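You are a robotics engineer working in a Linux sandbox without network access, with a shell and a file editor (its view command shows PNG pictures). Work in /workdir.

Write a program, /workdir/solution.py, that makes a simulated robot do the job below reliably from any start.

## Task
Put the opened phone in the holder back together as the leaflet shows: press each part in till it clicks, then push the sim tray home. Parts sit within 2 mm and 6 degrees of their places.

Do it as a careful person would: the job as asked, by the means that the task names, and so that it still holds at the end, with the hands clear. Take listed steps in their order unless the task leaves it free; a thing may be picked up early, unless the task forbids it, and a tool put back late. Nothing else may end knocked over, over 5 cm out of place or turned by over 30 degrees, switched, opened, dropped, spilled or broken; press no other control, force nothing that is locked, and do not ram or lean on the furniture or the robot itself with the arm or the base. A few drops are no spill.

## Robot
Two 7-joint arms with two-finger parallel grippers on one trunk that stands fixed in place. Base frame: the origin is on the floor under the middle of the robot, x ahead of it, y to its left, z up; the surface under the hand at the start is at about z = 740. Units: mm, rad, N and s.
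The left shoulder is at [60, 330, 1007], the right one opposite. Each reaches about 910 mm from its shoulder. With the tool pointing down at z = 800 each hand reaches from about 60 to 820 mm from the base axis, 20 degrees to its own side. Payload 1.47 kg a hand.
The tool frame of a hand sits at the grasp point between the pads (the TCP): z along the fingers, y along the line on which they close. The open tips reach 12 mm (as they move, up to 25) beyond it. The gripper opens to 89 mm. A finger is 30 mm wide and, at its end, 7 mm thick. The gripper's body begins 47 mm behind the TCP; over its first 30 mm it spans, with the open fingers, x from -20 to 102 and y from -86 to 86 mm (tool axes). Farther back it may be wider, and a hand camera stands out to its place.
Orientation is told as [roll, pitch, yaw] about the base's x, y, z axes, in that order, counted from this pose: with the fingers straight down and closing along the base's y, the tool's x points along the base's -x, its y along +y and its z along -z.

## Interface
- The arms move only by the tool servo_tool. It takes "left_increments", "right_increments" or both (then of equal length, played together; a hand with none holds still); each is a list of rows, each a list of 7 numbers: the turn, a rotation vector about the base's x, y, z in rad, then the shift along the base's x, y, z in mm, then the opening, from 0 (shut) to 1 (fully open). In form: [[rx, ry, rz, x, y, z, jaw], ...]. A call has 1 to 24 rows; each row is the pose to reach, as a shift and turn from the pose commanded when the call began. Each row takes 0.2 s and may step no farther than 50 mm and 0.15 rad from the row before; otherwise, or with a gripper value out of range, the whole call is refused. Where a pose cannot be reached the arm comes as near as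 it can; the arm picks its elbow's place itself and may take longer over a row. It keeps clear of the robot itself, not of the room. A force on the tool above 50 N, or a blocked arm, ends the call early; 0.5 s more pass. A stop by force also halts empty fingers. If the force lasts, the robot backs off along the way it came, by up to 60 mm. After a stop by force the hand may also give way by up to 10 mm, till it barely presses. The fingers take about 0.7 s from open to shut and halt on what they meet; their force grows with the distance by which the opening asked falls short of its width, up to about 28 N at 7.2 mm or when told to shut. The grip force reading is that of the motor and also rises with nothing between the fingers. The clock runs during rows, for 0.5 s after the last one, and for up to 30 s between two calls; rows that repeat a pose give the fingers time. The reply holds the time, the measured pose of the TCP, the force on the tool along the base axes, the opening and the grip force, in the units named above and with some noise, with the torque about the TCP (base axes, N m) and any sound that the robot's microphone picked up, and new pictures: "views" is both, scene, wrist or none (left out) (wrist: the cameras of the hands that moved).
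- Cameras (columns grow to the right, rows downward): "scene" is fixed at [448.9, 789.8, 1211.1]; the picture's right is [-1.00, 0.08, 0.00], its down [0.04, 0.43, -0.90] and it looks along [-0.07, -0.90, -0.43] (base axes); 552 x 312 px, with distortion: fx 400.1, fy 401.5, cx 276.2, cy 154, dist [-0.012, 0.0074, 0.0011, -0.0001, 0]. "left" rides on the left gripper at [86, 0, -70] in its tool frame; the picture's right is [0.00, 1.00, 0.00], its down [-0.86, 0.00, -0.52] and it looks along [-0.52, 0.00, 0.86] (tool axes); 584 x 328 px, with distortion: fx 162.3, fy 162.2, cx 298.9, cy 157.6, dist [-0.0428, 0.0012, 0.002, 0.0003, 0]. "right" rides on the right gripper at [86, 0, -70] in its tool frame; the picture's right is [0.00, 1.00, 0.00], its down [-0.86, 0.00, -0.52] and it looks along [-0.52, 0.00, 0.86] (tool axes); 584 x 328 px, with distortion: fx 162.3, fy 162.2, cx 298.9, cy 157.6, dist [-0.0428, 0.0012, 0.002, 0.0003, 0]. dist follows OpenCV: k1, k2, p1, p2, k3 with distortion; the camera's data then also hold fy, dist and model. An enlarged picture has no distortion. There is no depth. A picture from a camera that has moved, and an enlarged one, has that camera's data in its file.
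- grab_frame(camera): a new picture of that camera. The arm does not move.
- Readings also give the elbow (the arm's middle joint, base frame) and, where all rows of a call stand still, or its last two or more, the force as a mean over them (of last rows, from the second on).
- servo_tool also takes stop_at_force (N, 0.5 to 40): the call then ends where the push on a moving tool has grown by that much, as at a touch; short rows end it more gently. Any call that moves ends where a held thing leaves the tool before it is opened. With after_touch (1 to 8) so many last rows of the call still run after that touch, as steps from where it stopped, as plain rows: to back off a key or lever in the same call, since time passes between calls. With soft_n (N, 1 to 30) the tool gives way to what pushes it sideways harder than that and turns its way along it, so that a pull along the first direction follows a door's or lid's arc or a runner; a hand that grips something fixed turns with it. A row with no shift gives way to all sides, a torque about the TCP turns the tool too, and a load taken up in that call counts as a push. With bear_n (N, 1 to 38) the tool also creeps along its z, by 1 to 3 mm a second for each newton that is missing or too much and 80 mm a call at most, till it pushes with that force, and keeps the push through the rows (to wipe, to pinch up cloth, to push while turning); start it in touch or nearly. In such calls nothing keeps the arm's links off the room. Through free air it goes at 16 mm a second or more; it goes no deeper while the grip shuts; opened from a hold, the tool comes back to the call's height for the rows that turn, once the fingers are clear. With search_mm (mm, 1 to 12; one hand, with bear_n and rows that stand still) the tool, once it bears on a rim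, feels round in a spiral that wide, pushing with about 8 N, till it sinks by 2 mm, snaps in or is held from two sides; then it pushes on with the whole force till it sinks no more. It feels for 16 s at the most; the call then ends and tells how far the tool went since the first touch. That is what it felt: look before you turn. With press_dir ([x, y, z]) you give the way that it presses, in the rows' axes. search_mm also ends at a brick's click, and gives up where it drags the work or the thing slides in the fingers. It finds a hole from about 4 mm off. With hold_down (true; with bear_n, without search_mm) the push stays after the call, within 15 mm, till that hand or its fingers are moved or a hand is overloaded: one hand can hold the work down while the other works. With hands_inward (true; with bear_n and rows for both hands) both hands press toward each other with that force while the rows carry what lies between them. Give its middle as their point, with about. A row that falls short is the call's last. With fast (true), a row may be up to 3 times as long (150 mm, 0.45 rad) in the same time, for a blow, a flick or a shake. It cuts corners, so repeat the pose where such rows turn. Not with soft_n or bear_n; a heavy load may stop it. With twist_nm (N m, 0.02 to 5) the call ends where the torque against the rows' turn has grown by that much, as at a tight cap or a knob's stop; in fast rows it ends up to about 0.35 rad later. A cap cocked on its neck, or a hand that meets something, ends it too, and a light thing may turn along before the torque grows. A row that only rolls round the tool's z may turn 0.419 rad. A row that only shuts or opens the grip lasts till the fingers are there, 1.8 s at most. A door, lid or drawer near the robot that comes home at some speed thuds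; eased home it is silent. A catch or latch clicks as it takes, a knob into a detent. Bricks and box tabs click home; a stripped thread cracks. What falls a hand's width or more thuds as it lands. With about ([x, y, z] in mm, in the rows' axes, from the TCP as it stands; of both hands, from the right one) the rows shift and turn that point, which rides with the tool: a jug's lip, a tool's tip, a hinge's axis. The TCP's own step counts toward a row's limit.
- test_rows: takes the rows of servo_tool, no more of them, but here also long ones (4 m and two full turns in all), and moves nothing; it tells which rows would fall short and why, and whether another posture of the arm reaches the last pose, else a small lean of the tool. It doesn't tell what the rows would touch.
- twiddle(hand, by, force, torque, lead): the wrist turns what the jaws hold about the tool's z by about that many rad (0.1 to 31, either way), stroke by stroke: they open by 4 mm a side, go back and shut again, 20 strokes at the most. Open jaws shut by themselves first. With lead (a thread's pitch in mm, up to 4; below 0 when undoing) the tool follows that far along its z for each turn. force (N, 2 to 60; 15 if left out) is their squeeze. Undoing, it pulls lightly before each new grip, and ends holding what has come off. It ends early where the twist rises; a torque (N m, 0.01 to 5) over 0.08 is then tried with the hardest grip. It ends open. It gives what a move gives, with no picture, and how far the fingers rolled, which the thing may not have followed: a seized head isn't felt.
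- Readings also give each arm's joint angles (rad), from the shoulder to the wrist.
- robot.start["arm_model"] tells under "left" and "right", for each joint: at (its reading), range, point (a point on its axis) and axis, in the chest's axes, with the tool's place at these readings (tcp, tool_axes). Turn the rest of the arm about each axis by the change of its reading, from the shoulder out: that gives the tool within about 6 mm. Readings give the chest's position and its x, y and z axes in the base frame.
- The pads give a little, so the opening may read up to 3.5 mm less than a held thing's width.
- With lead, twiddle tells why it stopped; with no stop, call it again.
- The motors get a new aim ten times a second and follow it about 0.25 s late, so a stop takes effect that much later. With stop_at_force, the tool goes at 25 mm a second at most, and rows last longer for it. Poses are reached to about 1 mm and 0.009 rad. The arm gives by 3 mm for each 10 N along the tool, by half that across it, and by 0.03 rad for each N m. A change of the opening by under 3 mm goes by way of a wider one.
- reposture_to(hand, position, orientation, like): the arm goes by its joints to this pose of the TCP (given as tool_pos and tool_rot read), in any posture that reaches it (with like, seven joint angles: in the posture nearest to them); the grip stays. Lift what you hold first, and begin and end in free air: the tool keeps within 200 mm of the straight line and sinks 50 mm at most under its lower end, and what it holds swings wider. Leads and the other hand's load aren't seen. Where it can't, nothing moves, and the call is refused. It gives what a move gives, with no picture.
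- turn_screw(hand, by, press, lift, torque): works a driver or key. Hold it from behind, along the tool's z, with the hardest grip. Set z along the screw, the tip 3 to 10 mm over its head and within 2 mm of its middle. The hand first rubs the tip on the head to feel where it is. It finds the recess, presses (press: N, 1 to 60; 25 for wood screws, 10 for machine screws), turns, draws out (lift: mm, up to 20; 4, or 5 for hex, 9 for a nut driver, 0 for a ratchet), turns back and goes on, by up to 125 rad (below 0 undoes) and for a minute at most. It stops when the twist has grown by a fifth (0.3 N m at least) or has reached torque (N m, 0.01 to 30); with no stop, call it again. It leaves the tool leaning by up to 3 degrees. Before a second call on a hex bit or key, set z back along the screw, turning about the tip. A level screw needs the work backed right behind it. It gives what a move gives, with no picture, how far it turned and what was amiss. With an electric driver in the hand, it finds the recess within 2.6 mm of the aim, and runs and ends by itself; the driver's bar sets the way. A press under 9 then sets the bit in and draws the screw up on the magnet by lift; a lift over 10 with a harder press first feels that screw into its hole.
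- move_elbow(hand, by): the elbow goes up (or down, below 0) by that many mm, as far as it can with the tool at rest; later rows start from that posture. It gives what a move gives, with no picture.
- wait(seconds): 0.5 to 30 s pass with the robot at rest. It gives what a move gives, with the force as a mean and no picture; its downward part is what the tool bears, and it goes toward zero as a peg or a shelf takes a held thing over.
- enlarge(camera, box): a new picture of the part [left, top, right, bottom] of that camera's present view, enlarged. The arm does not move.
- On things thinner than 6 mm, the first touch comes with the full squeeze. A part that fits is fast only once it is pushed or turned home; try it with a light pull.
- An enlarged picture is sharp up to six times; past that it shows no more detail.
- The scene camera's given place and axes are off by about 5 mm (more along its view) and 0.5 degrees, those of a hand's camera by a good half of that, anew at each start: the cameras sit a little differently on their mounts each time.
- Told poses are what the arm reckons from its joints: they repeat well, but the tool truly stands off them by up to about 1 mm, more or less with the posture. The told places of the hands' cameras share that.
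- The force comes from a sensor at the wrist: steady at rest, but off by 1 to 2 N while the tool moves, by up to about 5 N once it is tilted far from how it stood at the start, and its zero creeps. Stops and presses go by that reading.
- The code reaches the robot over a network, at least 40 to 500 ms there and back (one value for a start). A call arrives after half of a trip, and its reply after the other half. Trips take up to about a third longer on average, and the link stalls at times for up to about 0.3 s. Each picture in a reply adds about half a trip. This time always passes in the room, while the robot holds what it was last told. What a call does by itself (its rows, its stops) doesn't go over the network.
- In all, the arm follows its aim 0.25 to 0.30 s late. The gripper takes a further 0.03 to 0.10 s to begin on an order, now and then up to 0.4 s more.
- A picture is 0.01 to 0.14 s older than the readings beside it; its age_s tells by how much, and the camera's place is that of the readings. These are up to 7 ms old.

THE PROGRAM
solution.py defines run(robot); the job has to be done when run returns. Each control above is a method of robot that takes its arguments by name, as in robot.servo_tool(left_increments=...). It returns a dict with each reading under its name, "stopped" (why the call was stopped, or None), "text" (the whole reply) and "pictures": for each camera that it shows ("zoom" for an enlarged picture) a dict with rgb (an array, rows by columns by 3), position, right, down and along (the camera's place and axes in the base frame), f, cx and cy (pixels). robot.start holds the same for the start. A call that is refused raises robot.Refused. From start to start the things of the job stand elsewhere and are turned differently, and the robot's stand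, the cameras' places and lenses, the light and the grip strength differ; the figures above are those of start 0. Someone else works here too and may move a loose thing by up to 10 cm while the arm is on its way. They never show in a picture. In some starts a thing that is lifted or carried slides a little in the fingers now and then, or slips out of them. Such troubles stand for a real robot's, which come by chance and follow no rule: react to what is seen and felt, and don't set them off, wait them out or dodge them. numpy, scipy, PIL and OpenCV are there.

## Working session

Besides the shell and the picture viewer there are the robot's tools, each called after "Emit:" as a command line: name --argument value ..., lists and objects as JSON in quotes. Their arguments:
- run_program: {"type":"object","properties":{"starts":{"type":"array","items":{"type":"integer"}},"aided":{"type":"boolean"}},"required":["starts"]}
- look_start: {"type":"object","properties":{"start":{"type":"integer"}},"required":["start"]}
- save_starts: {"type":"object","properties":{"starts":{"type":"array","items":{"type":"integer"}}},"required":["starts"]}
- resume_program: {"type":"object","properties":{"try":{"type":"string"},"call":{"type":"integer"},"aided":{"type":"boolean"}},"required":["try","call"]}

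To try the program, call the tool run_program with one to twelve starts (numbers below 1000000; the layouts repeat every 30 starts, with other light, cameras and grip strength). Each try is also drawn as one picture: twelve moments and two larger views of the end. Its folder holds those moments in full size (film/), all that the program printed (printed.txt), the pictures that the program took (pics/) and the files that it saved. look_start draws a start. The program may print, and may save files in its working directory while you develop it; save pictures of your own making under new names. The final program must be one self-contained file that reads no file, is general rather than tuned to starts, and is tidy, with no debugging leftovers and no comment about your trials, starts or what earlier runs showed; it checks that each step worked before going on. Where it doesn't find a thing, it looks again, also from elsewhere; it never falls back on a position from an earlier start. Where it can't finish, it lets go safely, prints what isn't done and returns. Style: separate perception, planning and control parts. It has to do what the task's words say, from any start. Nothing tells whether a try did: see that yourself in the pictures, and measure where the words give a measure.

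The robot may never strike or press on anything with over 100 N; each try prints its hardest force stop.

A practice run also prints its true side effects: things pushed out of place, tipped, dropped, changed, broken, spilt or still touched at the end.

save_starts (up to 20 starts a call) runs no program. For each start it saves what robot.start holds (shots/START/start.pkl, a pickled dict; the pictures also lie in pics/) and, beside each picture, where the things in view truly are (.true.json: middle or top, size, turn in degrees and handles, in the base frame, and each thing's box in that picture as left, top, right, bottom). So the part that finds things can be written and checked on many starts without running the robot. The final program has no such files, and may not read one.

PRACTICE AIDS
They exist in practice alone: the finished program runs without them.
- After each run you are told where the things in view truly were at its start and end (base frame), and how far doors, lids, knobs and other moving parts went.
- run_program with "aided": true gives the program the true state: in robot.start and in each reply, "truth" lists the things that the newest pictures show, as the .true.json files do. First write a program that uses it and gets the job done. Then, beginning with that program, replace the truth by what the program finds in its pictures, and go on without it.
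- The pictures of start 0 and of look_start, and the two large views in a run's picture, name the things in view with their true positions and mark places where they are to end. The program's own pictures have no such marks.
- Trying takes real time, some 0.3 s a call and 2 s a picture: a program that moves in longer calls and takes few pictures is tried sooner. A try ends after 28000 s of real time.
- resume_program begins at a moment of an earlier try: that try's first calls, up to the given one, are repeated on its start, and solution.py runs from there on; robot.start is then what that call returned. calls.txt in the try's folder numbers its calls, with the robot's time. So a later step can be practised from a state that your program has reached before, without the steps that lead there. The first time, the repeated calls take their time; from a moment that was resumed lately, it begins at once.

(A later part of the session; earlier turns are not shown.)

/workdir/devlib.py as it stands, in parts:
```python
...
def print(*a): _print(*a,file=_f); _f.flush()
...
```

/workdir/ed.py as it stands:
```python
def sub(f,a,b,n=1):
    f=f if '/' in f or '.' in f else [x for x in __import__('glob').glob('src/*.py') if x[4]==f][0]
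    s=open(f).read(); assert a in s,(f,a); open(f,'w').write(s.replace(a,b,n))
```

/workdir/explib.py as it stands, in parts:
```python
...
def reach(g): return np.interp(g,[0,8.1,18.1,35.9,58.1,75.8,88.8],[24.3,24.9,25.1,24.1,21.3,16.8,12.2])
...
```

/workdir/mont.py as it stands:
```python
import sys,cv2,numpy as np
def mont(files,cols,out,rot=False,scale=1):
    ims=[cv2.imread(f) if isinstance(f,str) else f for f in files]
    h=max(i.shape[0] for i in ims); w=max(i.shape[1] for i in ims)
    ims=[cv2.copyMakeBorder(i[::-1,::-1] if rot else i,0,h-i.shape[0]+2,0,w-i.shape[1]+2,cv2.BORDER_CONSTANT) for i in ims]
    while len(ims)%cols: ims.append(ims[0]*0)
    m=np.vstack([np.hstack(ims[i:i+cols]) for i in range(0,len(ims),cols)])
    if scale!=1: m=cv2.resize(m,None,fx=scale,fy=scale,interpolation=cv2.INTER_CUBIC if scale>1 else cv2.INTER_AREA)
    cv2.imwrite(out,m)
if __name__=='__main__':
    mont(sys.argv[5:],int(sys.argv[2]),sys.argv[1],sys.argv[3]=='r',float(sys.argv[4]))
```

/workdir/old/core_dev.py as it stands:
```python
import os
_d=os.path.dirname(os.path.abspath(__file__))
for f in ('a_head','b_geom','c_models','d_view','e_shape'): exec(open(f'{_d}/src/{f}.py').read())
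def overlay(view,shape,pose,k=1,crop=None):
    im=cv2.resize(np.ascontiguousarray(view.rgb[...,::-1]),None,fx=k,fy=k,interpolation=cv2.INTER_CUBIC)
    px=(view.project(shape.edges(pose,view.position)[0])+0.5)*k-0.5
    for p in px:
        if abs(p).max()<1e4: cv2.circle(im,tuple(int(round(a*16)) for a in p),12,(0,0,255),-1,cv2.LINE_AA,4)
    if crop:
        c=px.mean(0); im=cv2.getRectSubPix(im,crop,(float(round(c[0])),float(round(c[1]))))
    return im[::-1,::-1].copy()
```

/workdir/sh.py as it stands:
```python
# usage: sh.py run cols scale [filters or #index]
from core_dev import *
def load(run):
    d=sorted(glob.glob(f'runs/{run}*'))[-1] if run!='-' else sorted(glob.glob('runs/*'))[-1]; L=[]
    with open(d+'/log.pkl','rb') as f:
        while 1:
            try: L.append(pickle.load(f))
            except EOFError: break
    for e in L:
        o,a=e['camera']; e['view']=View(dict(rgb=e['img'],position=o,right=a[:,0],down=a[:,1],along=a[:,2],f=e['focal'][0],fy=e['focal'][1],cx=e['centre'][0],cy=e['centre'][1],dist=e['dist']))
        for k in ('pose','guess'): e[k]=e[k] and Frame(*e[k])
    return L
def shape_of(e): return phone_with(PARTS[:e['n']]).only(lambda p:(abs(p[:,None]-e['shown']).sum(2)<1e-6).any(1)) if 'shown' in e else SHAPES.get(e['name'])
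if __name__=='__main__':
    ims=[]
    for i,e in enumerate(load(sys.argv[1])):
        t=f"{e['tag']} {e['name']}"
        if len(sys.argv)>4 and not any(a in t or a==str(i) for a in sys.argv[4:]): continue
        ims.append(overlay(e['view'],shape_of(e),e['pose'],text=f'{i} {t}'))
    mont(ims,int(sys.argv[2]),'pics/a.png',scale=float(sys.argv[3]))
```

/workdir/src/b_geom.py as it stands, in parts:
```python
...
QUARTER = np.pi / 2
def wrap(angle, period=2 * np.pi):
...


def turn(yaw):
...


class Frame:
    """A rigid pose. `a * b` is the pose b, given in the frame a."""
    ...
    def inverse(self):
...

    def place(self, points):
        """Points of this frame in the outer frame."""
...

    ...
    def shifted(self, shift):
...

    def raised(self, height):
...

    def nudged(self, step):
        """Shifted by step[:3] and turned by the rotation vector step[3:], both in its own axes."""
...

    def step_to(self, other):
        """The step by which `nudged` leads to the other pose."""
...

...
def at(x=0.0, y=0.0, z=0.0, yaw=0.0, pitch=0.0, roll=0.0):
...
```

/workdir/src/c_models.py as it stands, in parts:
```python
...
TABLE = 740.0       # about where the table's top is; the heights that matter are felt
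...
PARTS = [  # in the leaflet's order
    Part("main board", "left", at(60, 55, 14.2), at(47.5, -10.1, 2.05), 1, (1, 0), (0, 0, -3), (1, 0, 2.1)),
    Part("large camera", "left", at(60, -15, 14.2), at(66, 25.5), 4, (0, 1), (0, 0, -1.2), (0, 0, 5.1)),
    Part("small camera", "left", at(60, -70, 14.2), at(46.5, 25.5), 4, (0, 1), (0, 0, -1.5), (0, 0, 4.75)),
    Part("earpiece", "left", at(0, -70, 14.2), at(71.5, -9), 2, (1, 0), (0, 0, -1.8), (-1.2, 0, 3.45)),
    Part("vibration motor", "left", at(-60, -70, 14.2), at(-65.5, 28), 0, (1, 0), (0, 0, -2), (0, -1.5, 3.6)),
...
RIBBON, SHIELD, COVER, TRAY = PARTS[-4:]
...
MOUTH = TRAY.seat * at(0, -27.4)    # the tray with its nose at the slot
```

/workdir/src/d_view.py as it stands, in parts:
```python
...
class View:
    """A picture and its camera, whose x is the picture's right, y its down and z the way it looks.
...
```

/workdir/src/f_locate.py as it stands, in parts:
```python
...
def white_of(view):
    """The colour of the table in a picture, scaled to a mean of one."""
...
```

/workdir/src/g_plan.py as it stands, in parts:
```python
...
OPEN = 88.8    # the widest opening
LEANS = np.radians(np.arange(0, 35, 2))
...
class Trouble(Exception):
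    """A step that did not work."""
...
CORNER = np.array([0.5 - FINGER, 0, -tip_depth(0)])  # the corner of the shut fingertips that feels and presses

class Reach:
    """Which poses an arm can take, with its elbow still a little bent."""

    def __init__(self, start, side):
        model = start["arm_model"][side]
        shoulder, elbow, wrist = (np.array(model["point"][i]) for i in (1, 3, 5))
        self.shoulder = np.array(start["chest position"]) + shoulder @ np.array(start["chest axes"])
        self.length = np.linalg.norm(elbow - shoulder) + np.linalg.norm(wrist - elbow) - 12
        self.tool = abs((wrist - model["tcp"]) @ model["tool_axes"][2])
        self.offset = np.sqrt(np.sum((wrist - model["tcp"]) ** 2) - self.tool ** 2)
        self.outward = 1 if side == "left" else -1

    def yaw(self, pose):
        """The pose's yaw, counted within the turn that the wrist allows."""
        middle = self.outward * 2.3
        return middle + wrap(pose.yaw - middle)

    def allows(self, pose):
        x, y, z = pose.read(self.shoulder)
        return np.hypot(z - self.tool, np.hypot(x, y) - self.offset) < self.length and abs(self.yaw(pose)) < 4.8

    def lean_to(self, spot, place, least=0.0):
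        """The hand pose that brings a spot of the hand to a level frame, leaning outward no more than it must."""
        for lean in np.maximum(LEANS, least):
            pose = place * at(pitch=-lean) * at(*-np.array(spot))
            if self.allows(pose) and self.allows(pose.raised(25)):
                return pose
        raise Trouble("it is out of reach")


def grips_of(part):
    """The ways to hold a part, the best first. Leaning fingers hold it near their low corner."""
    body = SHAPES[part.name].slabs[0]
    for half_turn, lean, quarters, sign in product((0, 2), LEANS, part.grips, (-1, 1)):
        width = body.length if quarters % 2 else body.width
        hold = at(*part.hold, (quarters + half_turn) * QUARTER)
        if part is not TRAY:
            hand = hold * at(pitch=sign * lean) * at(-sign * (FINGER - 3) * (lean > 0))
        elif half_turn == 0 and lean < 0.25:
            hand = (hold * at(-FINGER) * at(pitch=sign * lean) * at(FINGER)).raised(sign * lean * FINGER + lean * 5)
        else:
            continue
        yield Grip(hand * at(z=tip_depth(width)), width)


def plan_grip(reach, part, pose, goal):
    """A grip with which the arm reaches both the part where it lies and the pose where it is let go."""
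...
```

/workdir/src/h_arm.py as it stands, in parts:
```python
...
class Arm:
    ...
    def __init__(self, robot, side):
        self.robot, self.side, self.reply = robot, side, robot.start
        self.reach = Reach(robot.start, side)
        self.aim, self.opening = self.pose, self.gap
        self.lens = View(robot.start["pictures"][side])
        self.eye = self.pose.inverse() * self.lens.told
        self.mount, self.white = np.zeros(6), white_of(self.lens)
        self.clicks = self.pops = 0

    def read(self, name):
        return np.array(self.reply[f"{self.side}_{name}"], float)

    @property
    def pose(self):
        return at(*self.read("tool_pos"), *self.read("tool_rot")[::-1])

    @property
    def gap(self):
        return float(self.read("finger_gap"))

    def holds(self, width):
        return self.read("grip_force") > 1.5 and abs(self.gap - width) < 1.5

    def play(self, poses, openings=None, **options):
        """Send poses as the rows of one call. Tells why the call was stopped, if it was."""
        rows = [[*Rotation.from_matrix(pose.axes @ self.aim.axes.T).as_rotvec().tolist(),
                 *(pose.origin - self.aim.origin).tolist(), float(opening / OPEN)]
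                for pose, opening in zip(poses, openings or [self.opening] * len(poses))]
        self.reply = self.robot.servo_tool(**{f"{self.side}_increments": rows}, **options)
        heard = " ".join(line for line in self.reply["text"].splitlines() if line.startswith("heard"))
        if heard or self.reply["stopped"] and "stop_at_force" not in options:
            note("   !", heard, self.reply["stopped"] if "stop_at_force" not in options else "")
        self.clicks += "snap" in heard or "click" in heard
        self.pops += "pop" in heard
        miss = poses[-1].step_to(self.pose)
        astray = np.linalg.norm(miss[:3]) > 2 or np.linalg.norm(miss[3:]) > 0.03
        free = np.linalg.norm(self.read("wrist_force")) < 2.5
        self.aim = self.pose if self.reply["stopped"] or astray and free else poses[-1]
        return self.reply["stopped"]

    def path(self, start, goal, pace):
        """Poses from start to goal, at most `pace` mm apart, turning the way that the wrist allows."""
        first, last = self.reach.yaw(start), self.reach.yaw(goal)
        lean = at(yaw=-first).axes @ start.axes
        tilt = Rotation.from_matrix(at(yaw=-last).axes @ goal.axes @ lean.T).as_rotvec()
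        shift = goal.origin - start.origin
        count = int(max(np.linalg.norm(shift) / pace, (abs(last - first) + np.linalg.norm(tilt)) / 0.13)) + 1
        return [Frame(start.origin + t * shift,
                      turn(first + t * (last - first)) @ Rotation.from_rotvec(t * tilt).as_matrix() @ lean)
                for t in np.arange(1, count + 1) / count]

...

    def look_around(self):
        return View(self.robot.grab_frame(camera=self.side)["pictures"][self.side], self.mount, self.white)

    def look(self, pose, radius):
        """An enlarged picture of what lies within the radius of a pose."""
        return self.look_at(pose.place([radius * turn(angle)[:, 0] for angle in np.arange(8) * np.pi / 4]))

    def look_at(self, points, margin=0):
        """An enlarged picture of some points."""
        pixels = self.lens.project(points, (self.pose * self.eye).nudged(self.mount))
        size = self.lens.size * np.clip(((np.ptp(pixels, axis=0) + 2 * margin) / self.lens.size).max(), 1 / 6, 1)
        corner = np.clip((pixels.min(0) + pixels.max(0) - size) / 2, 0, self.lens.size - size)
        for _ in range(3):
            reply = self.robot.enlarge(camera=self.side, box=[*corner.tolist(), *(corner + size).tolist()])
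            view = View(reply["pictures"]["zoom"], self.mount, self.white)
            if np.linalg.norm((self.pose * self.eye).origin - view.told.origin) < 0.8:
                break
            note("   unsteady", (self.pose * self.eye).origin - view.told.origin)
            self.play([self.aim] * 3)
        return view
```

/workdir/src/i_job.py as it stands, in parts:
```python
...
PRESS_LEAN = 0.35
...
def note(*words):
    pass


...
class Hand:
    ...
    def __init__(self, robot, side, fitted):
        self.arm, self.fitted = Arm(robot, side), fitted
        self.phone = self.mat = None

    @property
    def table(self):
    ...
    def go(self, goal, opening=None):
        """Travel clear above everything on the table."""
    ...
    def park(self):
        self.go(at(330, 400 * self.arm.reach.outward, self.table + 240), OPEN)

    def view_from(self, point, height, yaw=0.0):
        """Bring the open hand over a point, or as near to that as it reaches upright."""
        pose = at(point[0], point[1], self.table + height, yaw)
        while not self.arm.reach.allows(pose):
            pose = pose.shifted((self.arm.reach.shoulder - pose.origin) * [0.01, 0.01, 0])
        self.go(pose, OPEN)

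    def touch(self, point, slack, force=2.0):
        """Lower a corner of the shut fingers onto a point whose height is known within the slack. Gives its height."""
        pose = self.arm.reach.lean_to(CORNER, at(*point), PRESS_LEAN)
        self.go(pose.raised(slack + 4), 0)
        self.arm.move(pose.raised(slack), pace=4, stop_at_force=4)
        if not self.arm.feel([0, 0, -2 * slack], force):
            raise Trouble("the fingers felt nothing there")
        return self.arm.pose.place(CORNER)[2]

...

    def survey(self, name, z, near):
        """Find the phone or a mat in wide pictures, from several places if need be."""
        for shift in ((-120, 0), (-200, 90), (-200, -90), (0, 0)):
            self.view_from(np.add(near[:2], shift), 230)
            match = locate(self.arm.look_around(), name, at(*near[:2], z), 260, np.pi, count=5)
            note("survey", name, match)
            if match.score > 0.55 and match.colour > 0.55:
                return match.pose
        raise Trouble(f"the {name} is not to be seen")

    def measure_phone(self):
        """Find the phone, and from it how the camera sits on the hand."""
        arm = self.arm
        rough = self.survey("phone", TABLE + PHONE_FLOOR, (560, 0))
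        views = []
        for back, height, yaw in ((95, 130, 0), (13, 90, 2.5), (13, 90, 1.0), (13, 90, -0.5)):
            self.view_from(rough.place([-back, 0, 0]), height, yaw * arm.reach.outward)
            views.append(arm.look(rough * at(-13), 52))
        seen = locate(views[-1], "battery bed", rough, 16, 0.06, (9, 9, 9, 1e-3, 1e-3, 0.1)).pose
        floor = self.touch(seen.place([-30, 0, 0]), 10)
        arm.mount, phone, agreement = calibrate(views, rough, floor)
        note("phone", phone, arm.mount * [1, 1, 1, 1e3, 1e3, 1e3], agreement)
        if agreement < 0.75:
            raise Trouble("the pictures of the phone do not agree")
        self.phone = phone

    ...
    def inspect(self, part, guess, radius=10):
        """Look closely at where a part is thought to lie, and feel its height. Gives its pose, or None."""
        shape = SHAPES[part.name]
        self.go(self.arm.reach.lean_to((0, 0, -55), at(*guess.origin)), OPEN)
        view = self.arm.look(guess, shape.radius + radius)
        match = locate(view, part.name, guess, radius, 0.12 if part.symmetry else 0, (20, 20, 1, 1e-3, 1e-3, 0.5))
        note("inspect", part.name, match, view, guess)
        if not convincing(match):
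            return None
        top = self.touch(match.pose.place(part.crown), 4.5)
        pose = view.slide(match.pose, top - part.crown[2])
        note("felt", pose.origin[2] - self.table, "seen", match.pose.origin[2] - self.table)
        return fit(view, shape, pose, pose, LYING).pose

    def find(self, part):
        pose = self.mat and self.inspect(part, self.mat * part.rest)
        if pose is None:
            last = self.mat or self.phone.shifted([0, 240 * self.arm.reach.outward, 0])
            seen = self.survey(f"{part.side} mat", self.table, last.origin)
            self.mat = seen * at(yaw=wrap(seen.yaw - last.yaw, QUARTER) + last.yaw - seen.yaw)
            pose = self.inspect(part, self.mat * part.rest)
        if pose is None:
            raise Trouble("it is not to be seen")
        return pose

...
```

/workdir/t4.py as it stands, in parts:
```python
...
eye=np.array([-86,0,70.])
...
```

```bash
cd /workdir && python3 -c "
import pickle,numpy as np
np.set_printoptions(precision=3,suppress=True,linewidth=170)
s=pickle.load(open('shots/0/start.pkl','rb'))
for side in ('left','right'):
    m=s['arm_model'][side]
    for k,v in m.items(): print(side,k); print(np.array(v))
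"; ls runs/028_start8; sed -n 38,60p runs/028_start8/calls.txt | cut -c1-200; grep -h "^approach" runs/028_*/notes.txt runs/026*/notes.txt runs/027*/notes.txt | sed -E 's/.*approach ([a-z ]*) [0-9]+ .*c[0-9.]+ (\[.*\]).*/\1 \2/' | awk '{printf "%s | ", $0} NR%12==0{print ""}'
```

```text
left at
[ 1.375 -0.386 -0.967  2.136 -0.333  1.25  -2.588]
left range
[[-3.054  3.054]
 [-2.025  2.059]
 [-3.054  3.054]
 [-0.052  3.159]
 [-3.054  3.054]
 [-1.658  3.107]
 [-3.054  3.054]]
left point
[[ 60.  330.    0. ]
 [ 60.  330.    0. ]
 [ 38.5 438.2 271.4]
 [ 86.3 419.5 282.7]
 [395.8 258.3 244.2]
 [395.8 258.3 244.2]
 [460.5 218.4 147.2]]
left axis
[[ 0.     0.    -1.   ]
 [ 0.981  0.195  0.   ]
 [ 0.073 -0.369 -0.926]
 [ 0.409  0.859 -0.31 ]
 [-0.808  0.498  0.315]
 [ 0.525  0.851  0.   ]
 [ 0.    -0.     1.   ]]
left slides
[False False False False False False False]
left tcp
[460.5 218.5  -2.6]
left tool_axes
[[-1.    -0.001  0.   ]
 [-0.001  1.     0.   ]
 [-0.     0.    -1.   ]]
right at
[ 1.449 -0.365 -0.871  2.06  -0.287  1.333 -2.461]
right range
[[-3.054  3.054]
 [-2.025  2.059]
 [-3.054  3.054]
 [-0.052  3.159]
 [-3.054  3.054]
 [-1.658  3.107]
 [-3.054  3.054]]
right point
[[  60.  -330.     0. ]
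 [  60.  -330.     0. ]
 [  47.3 -433.9  273.7]
 [  91.  -407.4  285.7]
 [ 376.8 -203.6  277.4]
 [ 376.8 -203.6  277.4]
 [ 435.9 -155.9  180.4]]
right axis
[[ 0.     0.     1.   ]
 [-0.993  0.121  0.   ]
 [-0.043 -0.355  0.934]
 [-0.553  0.787  0.273]
 [ 0.755  0.612 -0.235]
 [-0.63   0.776 -0.002]
 [ 0.001 -0.001 -1.   ]]
right slides
[False False False False False False False]
right tcp
[ 436.1 -156.1   30.6]
right tool_axes
[[-1.    -0.001 -0.001]
 [-0.001  1.    -0.001]
 [ 0.001 -0.001 -1.   ]]
calls.txt
film
film.png
log.pkl
notes.txt
pics
printed.txt
solution.py
38 73.9 s servo_tool
39 78.4 s servo_tool
40 81.3 s servo_tool
41 81.5 s grab_frame
42 85.0 s servo_tool
43 85.1 s enlarge
44 86.5 s servo_tool
45 86.6 s enlarge
46 88.6 s servo_tool
47 89.9 s servo_tool
48 92.5 s servo_tool
49 96.4 s servo_tool
50 96.5 s enlarge
51 98.5 s servo_tool
52 102.4 s servo_tool
53 103.9 s servo_tool
54 106.8 s servo_tool
55 106.9 s enlarge
56 107.2 s enlarge
57 108.2 s servo_tool
58 112.5 s servo_tool
59 113.6 s servo_tool
60 115.7 s servo_tool
main board [0.72 1.1 ] | large camera [0.62 1.08] | small camera [0.59 1.09] | earpiece [0.65 1.14] | vibration motor [0.73 0.71] | charging board [0.56 0.78] | loudspeaker [0.52 0.88] | battery [ 2.84 -0.8 ] | ribbon [0.78 0.95] | shield [ 2.79 -0.97] | cover [ 2.62 -0.85] | sim tray [ 2.8  -0.89] | 
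large camera [0.43 1.15] | large camera [0.35 1.04] | large camera [0.29 0.96] | large camera [0.22 0.89] | large camera [0.15 0.83] | earpiece [0.52 1.18] | earpiece [0.45 1.06] | earpiece [0.39 0.97] | earpiece [0.33 0.9 ] | earpiece [0.27 0.83] | vibration motor [0.46 0.89] | vibration motor [0.41 0.8 ] | 
vibration motor [0.35 0.73] | vibration motor [0.29 0.67] | charging board [0.51 0.96] | charging board [0.45 0.86] | charging board [0.4  0.79] | charging board [0.34 0.71] | charging board [0.29 0.65] | loudspeaker [0.57 1.06] | loudspeaker [0.5  0.94] | loudspeaker [0.45 0.85] | loudspeaker [0.39 0.77] | loudspeaker [0.33 0.7 ] | 
battery [ 2.9  -0.96] | battery [ 2.81 -0.93] | battery [ 2.75 -0.89] | battery [ 2.67 -0.86] | battery [ 2.6  -0.83] | ribbon [0.67 1.07] | ribbon [0.64 0.95] | ribbon [0.63 0.86] | ribbon [0.59 0.78] | ribbon [0.55 0.72] | cover [ 2.77 -0.92] | cover [ 2.69 -0.9 ] | 
cover [ 2.62 -0.88] | sim tray [ 2.89 -1.07] | main board [0.79 0.85] | large camera [0.51 0.82] | small camera [0.49 0.77] | earpiece [0.65 0.93] | vibration motor [0.52 0.51] | charging board [0.32 0.64] | loudspeaker [0.34 0.72] | battery [ 2.68 -0.57] | battery [ 2.56 -0.53] | ribbon [0.91 0.66] | 
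shield [ 2.53 -0.83] | cover [ 2.36 -0.7 ] | cover [ 2.24 -0.68] | sim tray [ 2.57 -0.68] | main board [ 3.07 -1.47] | large camera [ 3.05 -1.48] | large camera [ 2.98 -1.48] | large camera [ 2.89 -1.47] | large camera [ 2.81 -1.45] | large camera [ 2.73 -1.44] | small camera [ 3.01 -1.47] | earpiece [ 3.06 -1.49] | 
earpiece [ 3.02 -1.49] | earpiece [ 2.93 -1.47] | earpiece [ 2.84 -1.46] | earpiece [ 2.76 -1.44] | vibration motor [ 2.65 -1.39] | vibration motor [ 2.56 -1.37] | vibration motor [ 2.48 -1.37] | vibration motor [ 2.4  -1.36] | charging board [ 2.72 -1.35] | charging board [ 2.64 -1.33] | charging board [ 2.55 -1.31] | charging board [ 2.47 -1.3 ] | 
charging board [ 2.39 -1.3 ] | loudspeaker [ 2.81 -1.31] | loudspeaker [ 2.72 -1.29] | loudspeaker [ 2.63 -1.27] | battery [0.6  1.02] | ribbon [ 2.86 -1.41] | shield [0.64 1.13] | cover [0.41 0.9 ] | main board [0.82 0.73] | large camera [0.48 0.71] | small camera [0.44 0.66] | earpiece [0.64 0.79] | 
vibration motor [0.56 0.39] | charging board [0.5  0.45] | loudspeaker [0.5  0.52] | battery [-0.27  0.61] | ribbon [0.79 0.54] | shield [-0.43  0.81] | cover [-0.68  0.84] | sim tray [-0.41  0.71] | main board [ 3.06 -1.46] | large camera [ 3.05 -1.43] | small camera [ 3.   -1.36] | earpiece [ 3.06 -1.45] | 
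vibration motor [ 2.8  -1.46] | vibration motor [ 2.71 -1.46] | vibration motor [ 2.61 -1.45] | vibration motor [ 2.52 -1.45] | charging board [ 2.87 -1.39] | charging board [ 2.78 -1.39] | charging board [ 2.68 -1.37] | charging board [ 2.59 -1.37] | loudspeaker [ 2.97 -1.34] | loudspeaker [ 2.87 -1.32] | loudspeaker [ 2.77 -1.31] | ribbon [ 2.94 -1.45] | 
shield [ 2.73 -1.05] | shield [ 2.65 -1.  ] | shield [ 2.57 -0.98] | shield [ 2.48 -0.96] | cover [ 2.56 -0.94] | sim tray [ 2.7  -0.94] | main board [0.87 0.74] | large camera [0.46 0.71] | small camera [0.39 0.66] | earpiece [0.61 0.79] | vibration motor [0.47 0.4 ] | charging board [0.44 0.46] | 
loudspeaker [0.43 0.52] | battery [0.36 0.39] | ribbon [0.79 0.54] | shield [ 2.74 -0.77] | cover [ 2.57 -0.66] | sim tray [ 2.77 -0.66] | main board [0.83 0.74] | large camera [0.49 0.71] | small camera [0.45 0.66] | earpiece [0.65 0.79] | vibration motor [0.57 0.39] | charging board [0.51 0.45] | 
loudspeaker [0.5  0.51] | battery [-0.27  0.61] | ribbon [0.74 0.54] | shield [-0.44  0.82] | cover [-0.65  0.81] | sim tray [-0.4  0.7] | 
```

```bash
cd /workdir
grep -h -B2 -A2 "left the tool\|leaves\|slip" runs/028_*/notes.txt runs/016*/printed.txt 2>/dev/null | cut -c1-260 | head -30; grep -c "" runs/028_*/calls.txt; tail -1 runs/028_start1/calls.txt; cat core_dev.py
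```

```text
before grip main board [-0.2 -0.3 -0.   0.  -0.   0. ] s0.97 c0.85 #1
grip 46.00 6.3 24
   !  stopped in row 10 (left hand): the held thing left the tool; the commanded pose is now the measured one
TROUBLE stopped in row 10 (left hand): the held thing left the tool; the commanded pose is now the measured one
===== large camera 107.2
inspect large camera [ 0.6  1.3  0.3 -0.  -0.   0.3] s0.90 c1.00 #2
--
before grip battery [ 0.1 -0.1 -0.   0.   0.1 -0.1] s0.85 c0.97 #44
grip 58.00 10.1 0
   !  stopped in row 11 (right hand): the held thing left the tool; the commanded pose is now the measured one
TROUBLE stopped in row 11 (right hand): the held thing left the tool; the commanded pose is now the measured one
===== ribbon 442.9
inspect ribbon [ 0.8 -0.3  0.2 -0.   0.   0. ] s1.00 c0.99 #45
--
before grip small camera [-0.  -0.1  0.  -0.   0.  -0.3] s0.99 c0.91 #9
grip [ 0.2   0.39 -0.09] 12.00 4.5 15.98
TROUBLE stopped in row 7 (left hand): the held thing left the tool; the commanded pose is now the measured one
===== earpiece
inspect earpiece [ 0.8  0.8 -0.   0.  -0.   0.1] s0.96 c0.88 #10
runs/028_start1/calls.txt:377
runs/028_start12/calls.txt:344
runs/028_start15/calls.txt:380
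runs/028_start27/calls.txt:390
runs/028_start6/calls.txt:373
runs/028_start8/calls.txt:440
377 722.9 s servo_tool
import os,glob,pickle,sys
_d=os.path.dirname(os.path.abspath(__file__))
for f in sorted(glob.glob(_d+'/src/[a-z]_*.py')): exec(compile(open(f).read(),f,'exec'))
np.set_printoptions(precision=2,suppress=True,linewidth=170)
MOUNT0={'left':np.array([3.051,-0.077,6.457,-2.145e-3,0.687e-3,-1.403e-3]),'right':np.array([1.776,-0.923,1.54,-1.965e-3,-0.168e-3,3.888e-3])}
PHONE0={'left':at(460.21,-49.77,770.24,0.001),'right':at(460.03,-51.04,770.3,0.0)}
def overlay(view,shape,pose,k=1,crop=None,text=None):
    im=cv2.resize(np.clip(view.image[...,::-1],0,255).astype(np.uint8),None,fx=k,fy=k,interpolation=cv2.INTER_CUBIC)
    if pose is not None:
        px=(view.project(pose.place(shape.edges(pose.read(view.camera.origin))))+0.5)*k-0.5
        for p in px:
            if abs(p).max()<1e4: cv2.circle(im,tuple(int(round(a*16)) for a in p),12,(0,0,255),-1,cv2.LINE_AA,4)
        if crop:
            c=px.mean(0); im=cv2.getRectSubPix(im,crop,(float(round(c[0])),float(round(c[1]))))
    im=im[::-1,::-1].copy()
    if text: cv2.putText(im,text,(4,16),0,0.55,(0,255,255),2)
    return im
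from mont import mont
```

View /workdir/runs/028_start8/film.png

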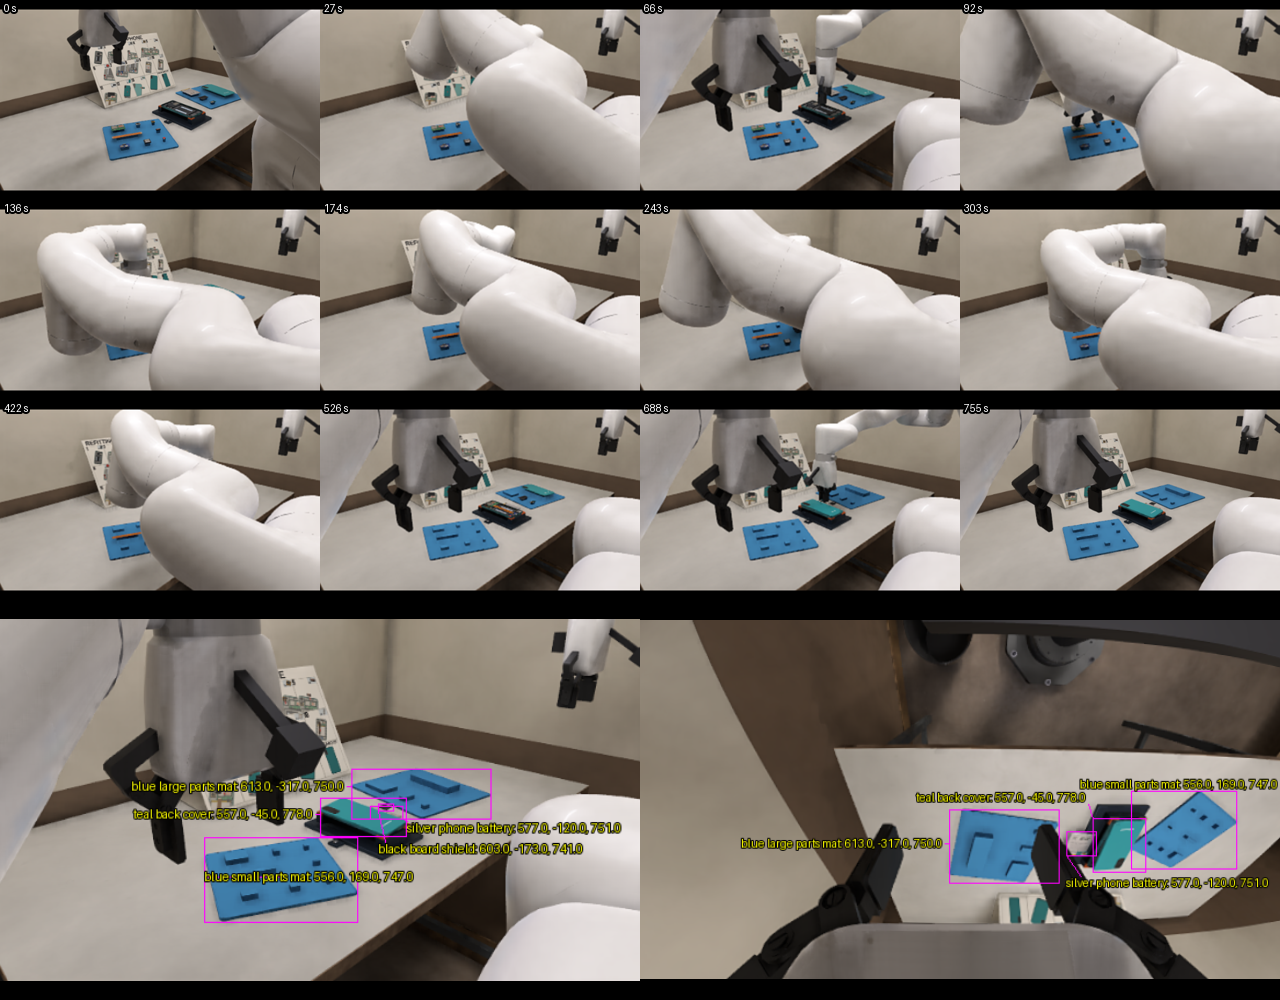

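```bash
cd /workdir && cat > t5.py <<'E'
from sh import *
for run in ('028_start1','028_start6'):
    d='runs/'+run; L=[]
    with open(d+'/log.pkl','rb') as f:
        while 1:
            try: L.append(pickle.load(f))
            except EOFError: break
    ref={}
    for e in L:
        if 'hand' in e:
            side=[p.side for p in PARTS if p.name==e['name']][0]
            h=Frame(*e['hand']); E=h.inverse()*Frame(*e['camera'])
            r=ref.setdefault(side,E)
            print(side[0],e['name'][:8].ljust(8),E.origin-r.origin,Rotation.from_matrix(E.axes@r.axes.T).as_rotvec()*1e3,'yaw %.2f tilt %.2f'%(h.yaw,h.tilt))
E
python3 t5.py; grep -c unsteady runs/028_*/notes.txt; grep -B1 -A2 unsteady runs/028_start6/notes.txt | head -24 | cut -c1-120
```

```text
l main boa [0. 0. 0.] [0. 0. 0.] yaw 0.00 tilt 0.22
l large ca [-0.01 -0.18  0.26] [0.18 1.25 0.83] yaw 0.00 tilt 0.18
l small ca [-0.42 -0.12  0.27] [1.07 1.06 0.06] yaw 0.01 tilt 0.11
l earpiece [0.3  0.06 0.59] [-1.26 -0.34  0.47] yaw 0.00 tilt 0.28
l vibratio [-0.25  0.28  0.2 ] [-1.64 -0.46  1.58] yaw 1.57 tilt 0.01
l charging [-0.3  -0.25  0.12] [-0.23 -0.04  0.93] yaw 1.58 tilt 0.00
l loudspea [-0.53 -0.17 -0.45] [-1.05 -0.96  1.29] yaw 1.57 tilt 0.00
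r battery  [0. 0. 0.] [0. 0. 0.] yaw 0.00 tilt 0.00
l ribbon   [ 0.02 -0.22  0.08] [-0.51  0.18  1.48] yaw 0.01 tilt 0.00
r shield   [-0.08 -0.27 -0.04] [-0.52 -1.36  2.58] yaw 0.00 tilt 0.01
r cover    [-0.13 -0.1  -0.41] [-0.93 -0.97  0.81] yaw 0.00 tilt 0.00
r sim tray [ 0.43 -0.58  0.18] [0.72 0.62 0.77] yaw -1.58 tilt 0.01
l main boa [0. 0. 0.] [0. 0. 0.] yaw 1.57 tilt 0.00
l large ca [0.01 0.18 0.14] [ 2.56 -0.05 -0.58] yaw -0.00 tilt 0.00
l small ca [-0.05  0.38  0.13] [0.67 0.11 0.49] yaw 0.00 tilt 0.00
l earpiece [ 0.5  -0.22 -0.1 ] [-0.42 -0.46  1.43] yaw 1.56 tilt 0.00
l vibratio [-0.05 -0.08  0.13] [-0.03 -0.33 -0.34] yaw 1.57 tilt 0.00
l charging [ 0.1  -0.37  0.26] [ 0.39  0.63 -0.8 ] yaw 1.58 tilt 0.00
l loudspea [ 0.01 -0.1  -0.04] [-1.05 -0.58  0.33] yaw 1.57 tilt 0.00
r battery  [0. 0. 0.] [0. 0. 0.] yaw 0.00 tilt 0.01
l ribbon   [-0.16  0.21  0.16] [2.38 1.2  0.81] yaw -0.00 tilt 0.00
r shield   [-0.14 -0.33 -0.27] [-0.81  0.55 -0.07] yaw 0.00 tilt 0.01
r cover    [-0.4  -0.17 -0.14] [-0.54  0.56  0.92] yaw 0.01 tilt 0.01
r sim tray [-0.58  0.64  0.  ] [-0.35  3.66  0.58] yaw -1.56 tilt 0.02
runs/028_start1/notes.txt:20
runs/028_start12/notes.txt:11
runs/028_start15/notes.txt:15
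runs/028_start27/notes.txt:18
runs/028_start6/notes.txt:16
runs/028_start8/notes.txt:27
survey phone [512.4 -53.4 770.2  -0.2] s0.82 c0.95
   unsteady [-1.18 -0.37 -0.13]
   unsteady [-1.28 -0.37 -0.13]
   unsteady [-1.28 -0.37 -0.13]
phone [511.22 -50.11 770.21  -0.2 ] [ 2.51 -2.4   0.98 -2.79 -1.88  1.03] 1.00
===== main board 35.1
--
approach earpiece 0 [-0.3  0.4  0.1 -0.1 -0.1  0.2] s0.95 c0.96 [0.64 0.79] #17
   unsteady [-0.41 -0.7   0.1 ]
in hand earpiece [-0.5  1.7 -0.2  1.5  0.6  0.5] s0.60 c0.96 #18
down True [1.03 0.27] 5.26
--
felt 14.30 seen 13.76
   unsteady [-0.32  0.63 -0.6 ]
   unsteady [-0.4   0.75 -0.6 ]
   unsteady [-0.4   0.75 -0.7 ]
before grip battery [ 0.1  0.1 -0.  -0.   0.1 -0.1] s0.94 c0.97 #36
grip 58.00 7.9 0
--
grip 14.70 7.7 0
   unsteady [-0.72 -0.48 -0.28]
   unsteady [-0.62 -0.68 -0.28]
   unsteady [-0.62 -0.68 -0.28]
approach sim tray 0 [ 0.5  0.1 -0.9  0.1  0.  -0. ] s0.96 c0.94 [-0.41  0.71] #58
```

```bash
cd /workdir && cat > t5.py <<'E'
from sh import *
for run in ('028_start1','028_start6','028_start15','026_start3','027_start6'):
    d='runs/'+run; L=[]
    with open(d+'/log.pkl','rb') as f:
        while 1:
            try: L.append(pickle.load(f))
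            except EOFError: break
    L=[e for e in L if 'hand' in e and [p.side for p in PARTS if p.name==e['name']][0]=='left']
    Es=[Frame(*e['hand']).inverse()*Frame(*e['camera']) for e in L]
    E=Es[0].nudged(np.mean([Es[0].step_to(x) for x in Es],0))
    A=np.array([e['pose'][0] for e in L]); B=np.array([(Frame(*e['hand'])*E*Frame(*e['camera']).inverse()*Frame(*e['pose'])).origin for e in L])
    print(run,len(L),'by camera',A.std(0),'by hand',B.std(0),'diff',(A-B).std(0))
E
python3 t5.py; python3 - <<'E'
import json,glob
f=sorted(glob.glob('/workdir/runs/028_start6/pics/*.json'))[10]; print(f,open(f).read()[:700])
E
```

```text
028_start1 8 by camera [0.16 0.3  0.13] by hand [0.25 0.35 0.25] diff [0.23 0.11 0.26]
028_start6 8 by camera [0.19 0.2  0.12] by hand [0.29 0.19 0.12] diff [0.23 0.23 0.11]
028_start15 8 by camera [0.28 0.21 0.16] by hand [0.24 0.24 0.16] diff [0.18 0.12 0.16]
/workdir/runs/028_start6/pics/030_zoom.json {"position": [568.8, -2.0, 900.5], "right": [0.6012, -0.7991, -0.003], "down": [-0.6815, -0.5148, 0.5201], "along": [-0.4172, -0.3106, -0.8541], "f": 565.5, "cx": 288.2, "cy": 174.8, "age_s": 0.047}Traceback (most recent call last):
  File "/workdir/t5.py", line 10, in <module>
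    E=Es[0].nudged(np.mean([Es[0].step_to(x) for x in Es],0))
      ~~^^^
IndexError: list index out of range
```

```bash
cd /workdir
python3 - <<'E'
from ed import sub
import re
s=open('src/g_plan.py').read()
a=s.index('class Reach:'); b=s.index('def grips_of')
s=s[:a]+'''class Reach:
    """Which poses an arm takes at ease: the elbow up and a little bent, the wrist short of its stops."""

    def __init__(self, start, side):
        model = start["arm_model"][side]
        shoulder, elbow, wrist = (np.array(model["point"][i]) for i in (1, 3, 5))
        self.shoulder = np.array(start["chest position"]) + shoulder @ np.array(start["chest axes"])
        self.upper, self.fore = np.linalg.norm(elbow - shoulder), np.linalg.norm(wrist - elbow)
        self.tool = abs((wrist - model["tcp"]) @ model["tool_axes"][2])
        self.offset = np.sqrt(np.sum((wrist - model["tcp"]) ** 2) - self.tool ** 2)
        self.outward = 1 if side == "left" else -1

    def bearing(self, point):
        return np.arctan2(point[1] - self.shoulder[1], point[0] - self.shoulder[0])

    def twist(self, pose):
        """How far the wrist is turned from its first stop, where the camera is on the shoulder's side."""
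        return self.outward * (pose.yaw - self.bearing(pose.origin)) % (2 * np.pi)

    def yaw(self, pose):
        """The pose's yaw, counted within the turn that the wrist allows."""
        return self.bearing(pose.origin) + self.outward * self.twist(pose)

    def facing(self, point, yaw=0.0):
        """A level frame at the point, turned as nearly to the yaw as the wrist allows."""
        twist = self.twist(at(*point, yaw))
        return at(*point, self.bearing(point) + self.outward * (twist if 0.3 < twist < 5.2 else 0.3))

    def allows(self, pose):
        shoulder = pose.read(self.shoulder)
        wrist = pose.place([*shoulder[:2] * self.offset / np.hypot(*shoulder[:2]), self.tool]) - self.shoulder
        span = np.linalg.norm(wrist)
        if not self.fore - self.upper < span < self.upper + self.fore - 12:
            return False
        rise = np.arcsin(wrist[2] / span) + np.arccos((self.upper ** 2 + span ** 2 - self.fore ** 2) / (2 * self.upper * span))
        return rise < QUARTER - 0.05 and abs(self.twist(pose) - np.pi) < np.pi - 0.2

    def nearest(self, pose):
        """The nearest pose that the arm takes, going toward the shoulder or away from it."""
        away = turn(self.bearing(pose.origin))[:, 0]
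        poses = (pose.shifted(sign * distance * away) for distance in range(0, 600, 5) for sign in (-1, 1))
        return next(filter(self.allows, poses), pose)

    def lean_to(self, spot, place, least=0.0):
        """The hand pose that brings a spot of the hand to a level frame, leaning no more than it must."""
        for lean in (*np.maximum(LEANS, least), *(-LEANS if least == 0 else ())):
            pose = place * at(pitch=-lean) * at(*-np.array(spot))
            if self.allows(pose) and self.allows(pose.raised(25)):
                return pose
        raise Trouble("it is out of reach")


'''+s[b:]
open('src/g_plan.py','w').write(s)
s=open('src/h_arm.py').read()
s=s.replace('''        self.robot, self.side, self.reply = robot, side, robot.start
        self.reach = Reach(robot.start, side)
        self.aim, self.opening = self.pose, self.gap
        self.lens = View(robot.start["pictures"][side])
        self.eye = self.pose.inverse() * self.lens.told
''','''        self.robot, self.side = robot, side
        self.reach = Reach(robot.start, side)
        self.clicks = self.pops = 0
        self.take(robot.start)
        self.aim, self.opening = self.pose, self.gap
        self.lens = View(robot.start["pictures"][side])
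        self.eye, self.pictures = self.pose.inverse() * self.lens.told, 1
''').replace('''white_of(self.lens)
        self.clicks = self.pops = 0
''','''white_of(self.lens)

    def take(self, reply):
        self.reply = reply
        self.pose = at(*self.read("tool_pos"), *self.read("tool_rot")[::-1])
        heard = " ".join(line for line in reply.get("text", "").splitlines() if line.startswith("heard"))
        if heard:
            note("   !", heard)
        self.clicks += "snap" in heard or "click" in heard
        self.pops += "pop" in heard
''').replace('''    @property
    def pose(self):
        return at(*self.read("tool_pos"), *self.read("tool_rot")[::-1])

''','').replace('''        self.reply = self.robot.servo_tool(**{f"{self.side}_increments": rows}, **options)
        heard = " ".join(line for line in self.reply["text"].splitlines() if line.startswith("heard"))
        if heard or self.reply["stopped"] and "stop_at_force" not in options:
            note("   !", heard, self.reply["stopped"] if "stop_at_force" not in options else "")
        self.clicks += "snap" in heard or "click" in heard
        self.pops += "pop" in heard
''','''        self.take(self.robot.servo_tool(**{f"{self.side}_increments": rows}, **options))
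        if self.reply["stopped"] and ("stop_at_force" not in options or "left the" in self.reply["stopped"]):
            note("   !", self.reply["stopped"], self.pose, self.gap, self.read("grip_force"))
''').replace('''    def path(self, start, goal, pace):''','''    def unwind(self, pose):
        """Go to a pose in free air by the joints, into the plain posture with the elbow up."""
        like = [-self.reach.outward * self.reach.bearing(pose.origin), 0.4, 0, 1.9, 0, 1, self.reach.twist(pose) - np.pi]
        self.take(self.robot.reposture_to(hand=self.side, position=pose.origin.tolist(), like=[float(a) for a in like],
                                          orientation=Rotation.from_matrix(pose.axes).as_euler("xyz").tolist()))
        self.aim = self.pose

    def path(self, start, goal, pace):''')
a=s.index('    def look_around'); b=s.index('    def look(self')
s=s[:a]+'''    def view(self, picture):
        """The camera's told place is steadier than the hand's, so each picture also tells where the hand is."""
        view = View(picture, self.mount, self.white)
        self.pictures += 1
        self.eye = self.eye.nudged(self.eye.step_to(self.pose.inverse() * view.told) / self.pictures)
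        self.pose = view.told * self.eye.inverse()
        return view

    def look_around(self):
        return self.view(self.robot.grab_frame(camera=self.side)["pictures"][self.side])

'''+s[b:]
a=s.index('        for _ in range(3):\n            reply = self.robot.enlarge')
s=s[:a]+'''        box = [*corner.tolist(), *(corner + size).tolist()]
        return self.view(self.robot.enlarge(camera=self.side, box=box)["pictures"]["zoom"])
'''
open('src/h_arm.py','w').write(s)
sub('i','''        self.go(at(330, 400 * self.arm.reach.outward, self.table + 240), OPEN)
''','''        self.go(self.rest, OPEN)
''')
sub('i','''        self.phone = self.mat = None
''','''        self.phone = self.mat = None
        self.rest = self.arm.reach.facing((540, 450 * self.arm.reach.outward, TABLE + 170))
''')
sub('i','''        pose = at(point[0], point[1], self.table + height, yaw)
        while not self.arm.reach.allows(pose):
            pose = pose.shifted((self.arm.reach.shoulder - pose.origin) * [0.01, 0.01, 0])
        self.go(pose, OPEN)
''','''        reach = self.arm.reach
        self.go(reach.nearest(reach.facing((point[0], point[1], self.table + height), yaw)), OPEN)
''')
sub('i','lean_to(CORNER, at(*point), PRESS_LEAN)','lean_to(CORNER, self.arm.reach.facing(point), PRESS_LEAN)')
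sub('i','lean_to((0, 0, -55), at(*guess.origin))','lean_to((0, 0, -55), self.arm.reach.facing(guess.origin))')
sub('i','''    def survey(self, name, z, near):''','''    def survey(self, name, z, near, yaw=0.0):''')
sub('i','''self.view_from(np.add(near[:2], shift), 230)''','''self.view_from(at(*near[:2], 0, yaw).place([*shift, 0]), 230, yaw)''')
sub('i','''self.table, last.origin)''','''self.table, last.origin, QUARTER * self.arm.reach.outward)''')
sub('i','''(13, 90, -0.5))''','''(13, 90, -0.7))''')
E
cat > t6.py <<'E'
from core_dev import *
import json
# offline: can every part be planned in every layout with the new reach model?
bad=0; from collections import Counter; C=Counter()
for n in range(30):
    st=pickle.load(open(f'shots/{n}/start.pkl','rb')); T={}
    for f in glob.glob(f'shots/{n}/pics/*.true.json')+glob.glob(f'shots/{n}/*.true.json'):
        j=json.load(open(f))
        for t in (j if isinstance(j,list) else j.get('things',j.values())): T[t['name']]=t
    if n==0: print(list(T)); print([v for k,v in T.items() if 'mat' in k or 'phone' in k][:3])
    break
E
python3 t6.py; cat t4.py | head -30
```

```text
['loaded sim tray', 'green main board', 'large silver camera', 'small gold camera', 'black earpiece', 'blue charging board', 'grey loudspeaker', 'silver phone battery', 'orange ribbon link', 'black board shield', 'teal back cover', 'blue small parts mat', 'opened teal phone', 'blue large parts mat', 'phone leaflet']
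[{'name': 'silver phone battery', 'centre': [480.0, -243.0, 756.0], 'size': [58.0, 78.0, 4.0], 'yaw': -69.0, 'tilt': 0, 'foot_top_z': [754.0, 758.0], 'box': [61, 101, 109, 144]}, {'name': 'blue small parts mat', 'centre': [431.0, 200.0, 747.0], 'size': [210.0, 200.0, 14.0], 'yaw': -80.0, 'tilt': 0, 'foot_top_z': [740.0, 754.0], 'box': [214, 17, 346, 147]}, {'name': 'opened teal phone', 'centre': [460.0, -50.0, 772.0], 'size': [75.0, 158.0, 7.0], 'yaw': -90.0, 'tilt': 0, 'foot_top_z': [768.0, 775.0], 'box': [116, 65, 191, 151]}]
from core_dev import *
eye=np.array([-86,0,70.])
for i,p in enumerate(PARTS):
    marks=phone_with(PARTS[:i]); pts=np.column_stack([marks.points,marks.heights[:,1]]); b=SHAPES[p.name].slabs[0]; out=1 if p.side=='left' else -1
    G=list(grips_of(p)); G=[g for g in G if g.hand.tilt<.01]+[g for g in G if abs(g.hand.tilt-np.radians(24))<.01][:1]
    s=''
    for g in G:
        goal=(p.seat*g.hand).raised(14) if i<11 else p.seat*at(0,-35.4)*g.hand
        s+=' | %4d/%2d '%(round(np.degrees(g.hand.yaw)),round(np.degrees(g.hand.tilt)))+' '.join('%2d'%(100*unhidden(goal.shifted([0,a*out,a/4]).read(pts),eye,g.width,g.hand.inverse(),(b.length/2,b.width/2)).mean()) for a in (0,30,60,90))
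    print('%-15s%4d'%(p.name,len(pts)),s)
```

```bash
cd /workdir && cat > t6.py <<'E'
from core_dev import *
import json
def truth(n):
    T={}
    for f in glob.glob(f'shots/{n}/pics/*.true.json')+glob.glob(f'shots/{n}/*.true.json'):
        j=json.load(open(f))
        for t in (j if isinstance(j,list) else j.get('things',j.values())): T[t['name']]=t
    return T
def layout(n):
    T=truth(n); f=lambda k,z:at(*T[k]['centre'][:2],z,wrap(np.radians(T[k]['yaw']+90),QUARTER))
    return f('opened teal phone',770.2),{'left':f('blue small parts mat',740),'right':f('blue large parts mat',740)}
if __name__=='__main__':
  for n in range(30):
    st=pickle.load(open(f'shots/{n}/start.pkl','rb')); ph,M=layout(n); s=''
    for p in PARTS:
        R=Reach(st,p.side); pose=M[p.side]*p.rest
        try:
            g=plan_grip(R,p,pose,ph*(p.seat if p is not TRAY else MOUTH*at(0,15))); R.lean_to((0,0,-55),R.facing(pose.origin)); R.lean_to(CORNER,R.facing(pose.origin),.35); R.lean_to(CORNER,R.facing((ph*p.seat).origin),.35)
            s+='%d/%-3d'%(round(g.hand.yaw/QUARTER)%4,round(np.degrees(np.arcsin(-g.hand.axes[2,0]))))+' '
        except Trouble as t: s+='FAIL  '
    print('%2d'%n,ph.origin[:2],'L',M['left'].origin[:2],'%3d'%np.degrees(M['left'].yaw),'R',M['right'].origin[:2],'%3d'%np.degrees(M['right'].yaw),s)
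E
python3 t6.py | sed 's/\. / /g; s/\.\]/]/g'
```

```text
 0 [460 -50] L [431 200]  10 R [ 450 -327]  21 1/0   0/0   0/0   1/0   1/0   FAIL  1/0   2/0   0/0   0/0   0/0   FAIL  
 1 [ 610 -100] L [531 129]   3 R [ 574 -326]  20 0/-12 0/-10 0/-6  0/-16 1/0   1/0   1/0   2/0   0/0   0/0   0/0   3/0   
 2 [610 -50] L [546 168]   5 R [ 542 -284]   7 1/4   0/2   0/0   0/-10 1/0   1/0   1/0   2/0   0/0   2/0   2/0   3/0   
 3 [510 -50] L [556 167] -15 R [ 465 -283]  13 1/0   1/0   1/0   1/0   1/0   1/0   1/0   2/0   0/0   2/0   0/0   FAIL  
 4 [ 560 -100] L [624 109]   1 R [ 617 -303]   1 1/0   0/0   0/0   0/-6  1/0   1/0   1/0   2/0   0/0   2/0   2/0   3/0   
 5 [510 -50] L [604 186] -29 R [ 556 -289] -21 1/0   0/0   1/0   1/0   1/0   1/0   1/0   0/0   0/0   0/0   0/0   3/0   
 6 [510 -50] L [584 157]   3 R [ 530 -312]  31 1/0   0/0   0/0   1/0   1/0   1/0   1/0   0/0   0/0   0/0   0/0   3/0   Traceback (most recent call last):
  File "/workdir/t6.py", line 14, in <module>
    st=pickle.load(open(f'shots/{n}/start.pkl','rb')); ph,M=layout(n); s=''
                                                            ~~~~~~^^^
  File "/workdir/t6.py", line 11, in layout
    return f('opened teal phone',770.2),{'left':f('blue small parts mat',740),'right':f('blue large parts mat',740)}
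                                                                                      ~^^^^^^^^^^^^^^^^^^^^^^^^^^^^
  File "/workdir/t6.py", line 10, in <lambda>
    T=truth(n); f=lambda k,z:at(*T[k]['centre'][:2],z,wrap(np.radians(T[k]['yaw']+90),QUARTER))
                                 ~^^^
KeyError: 'blue large parts mat'
```

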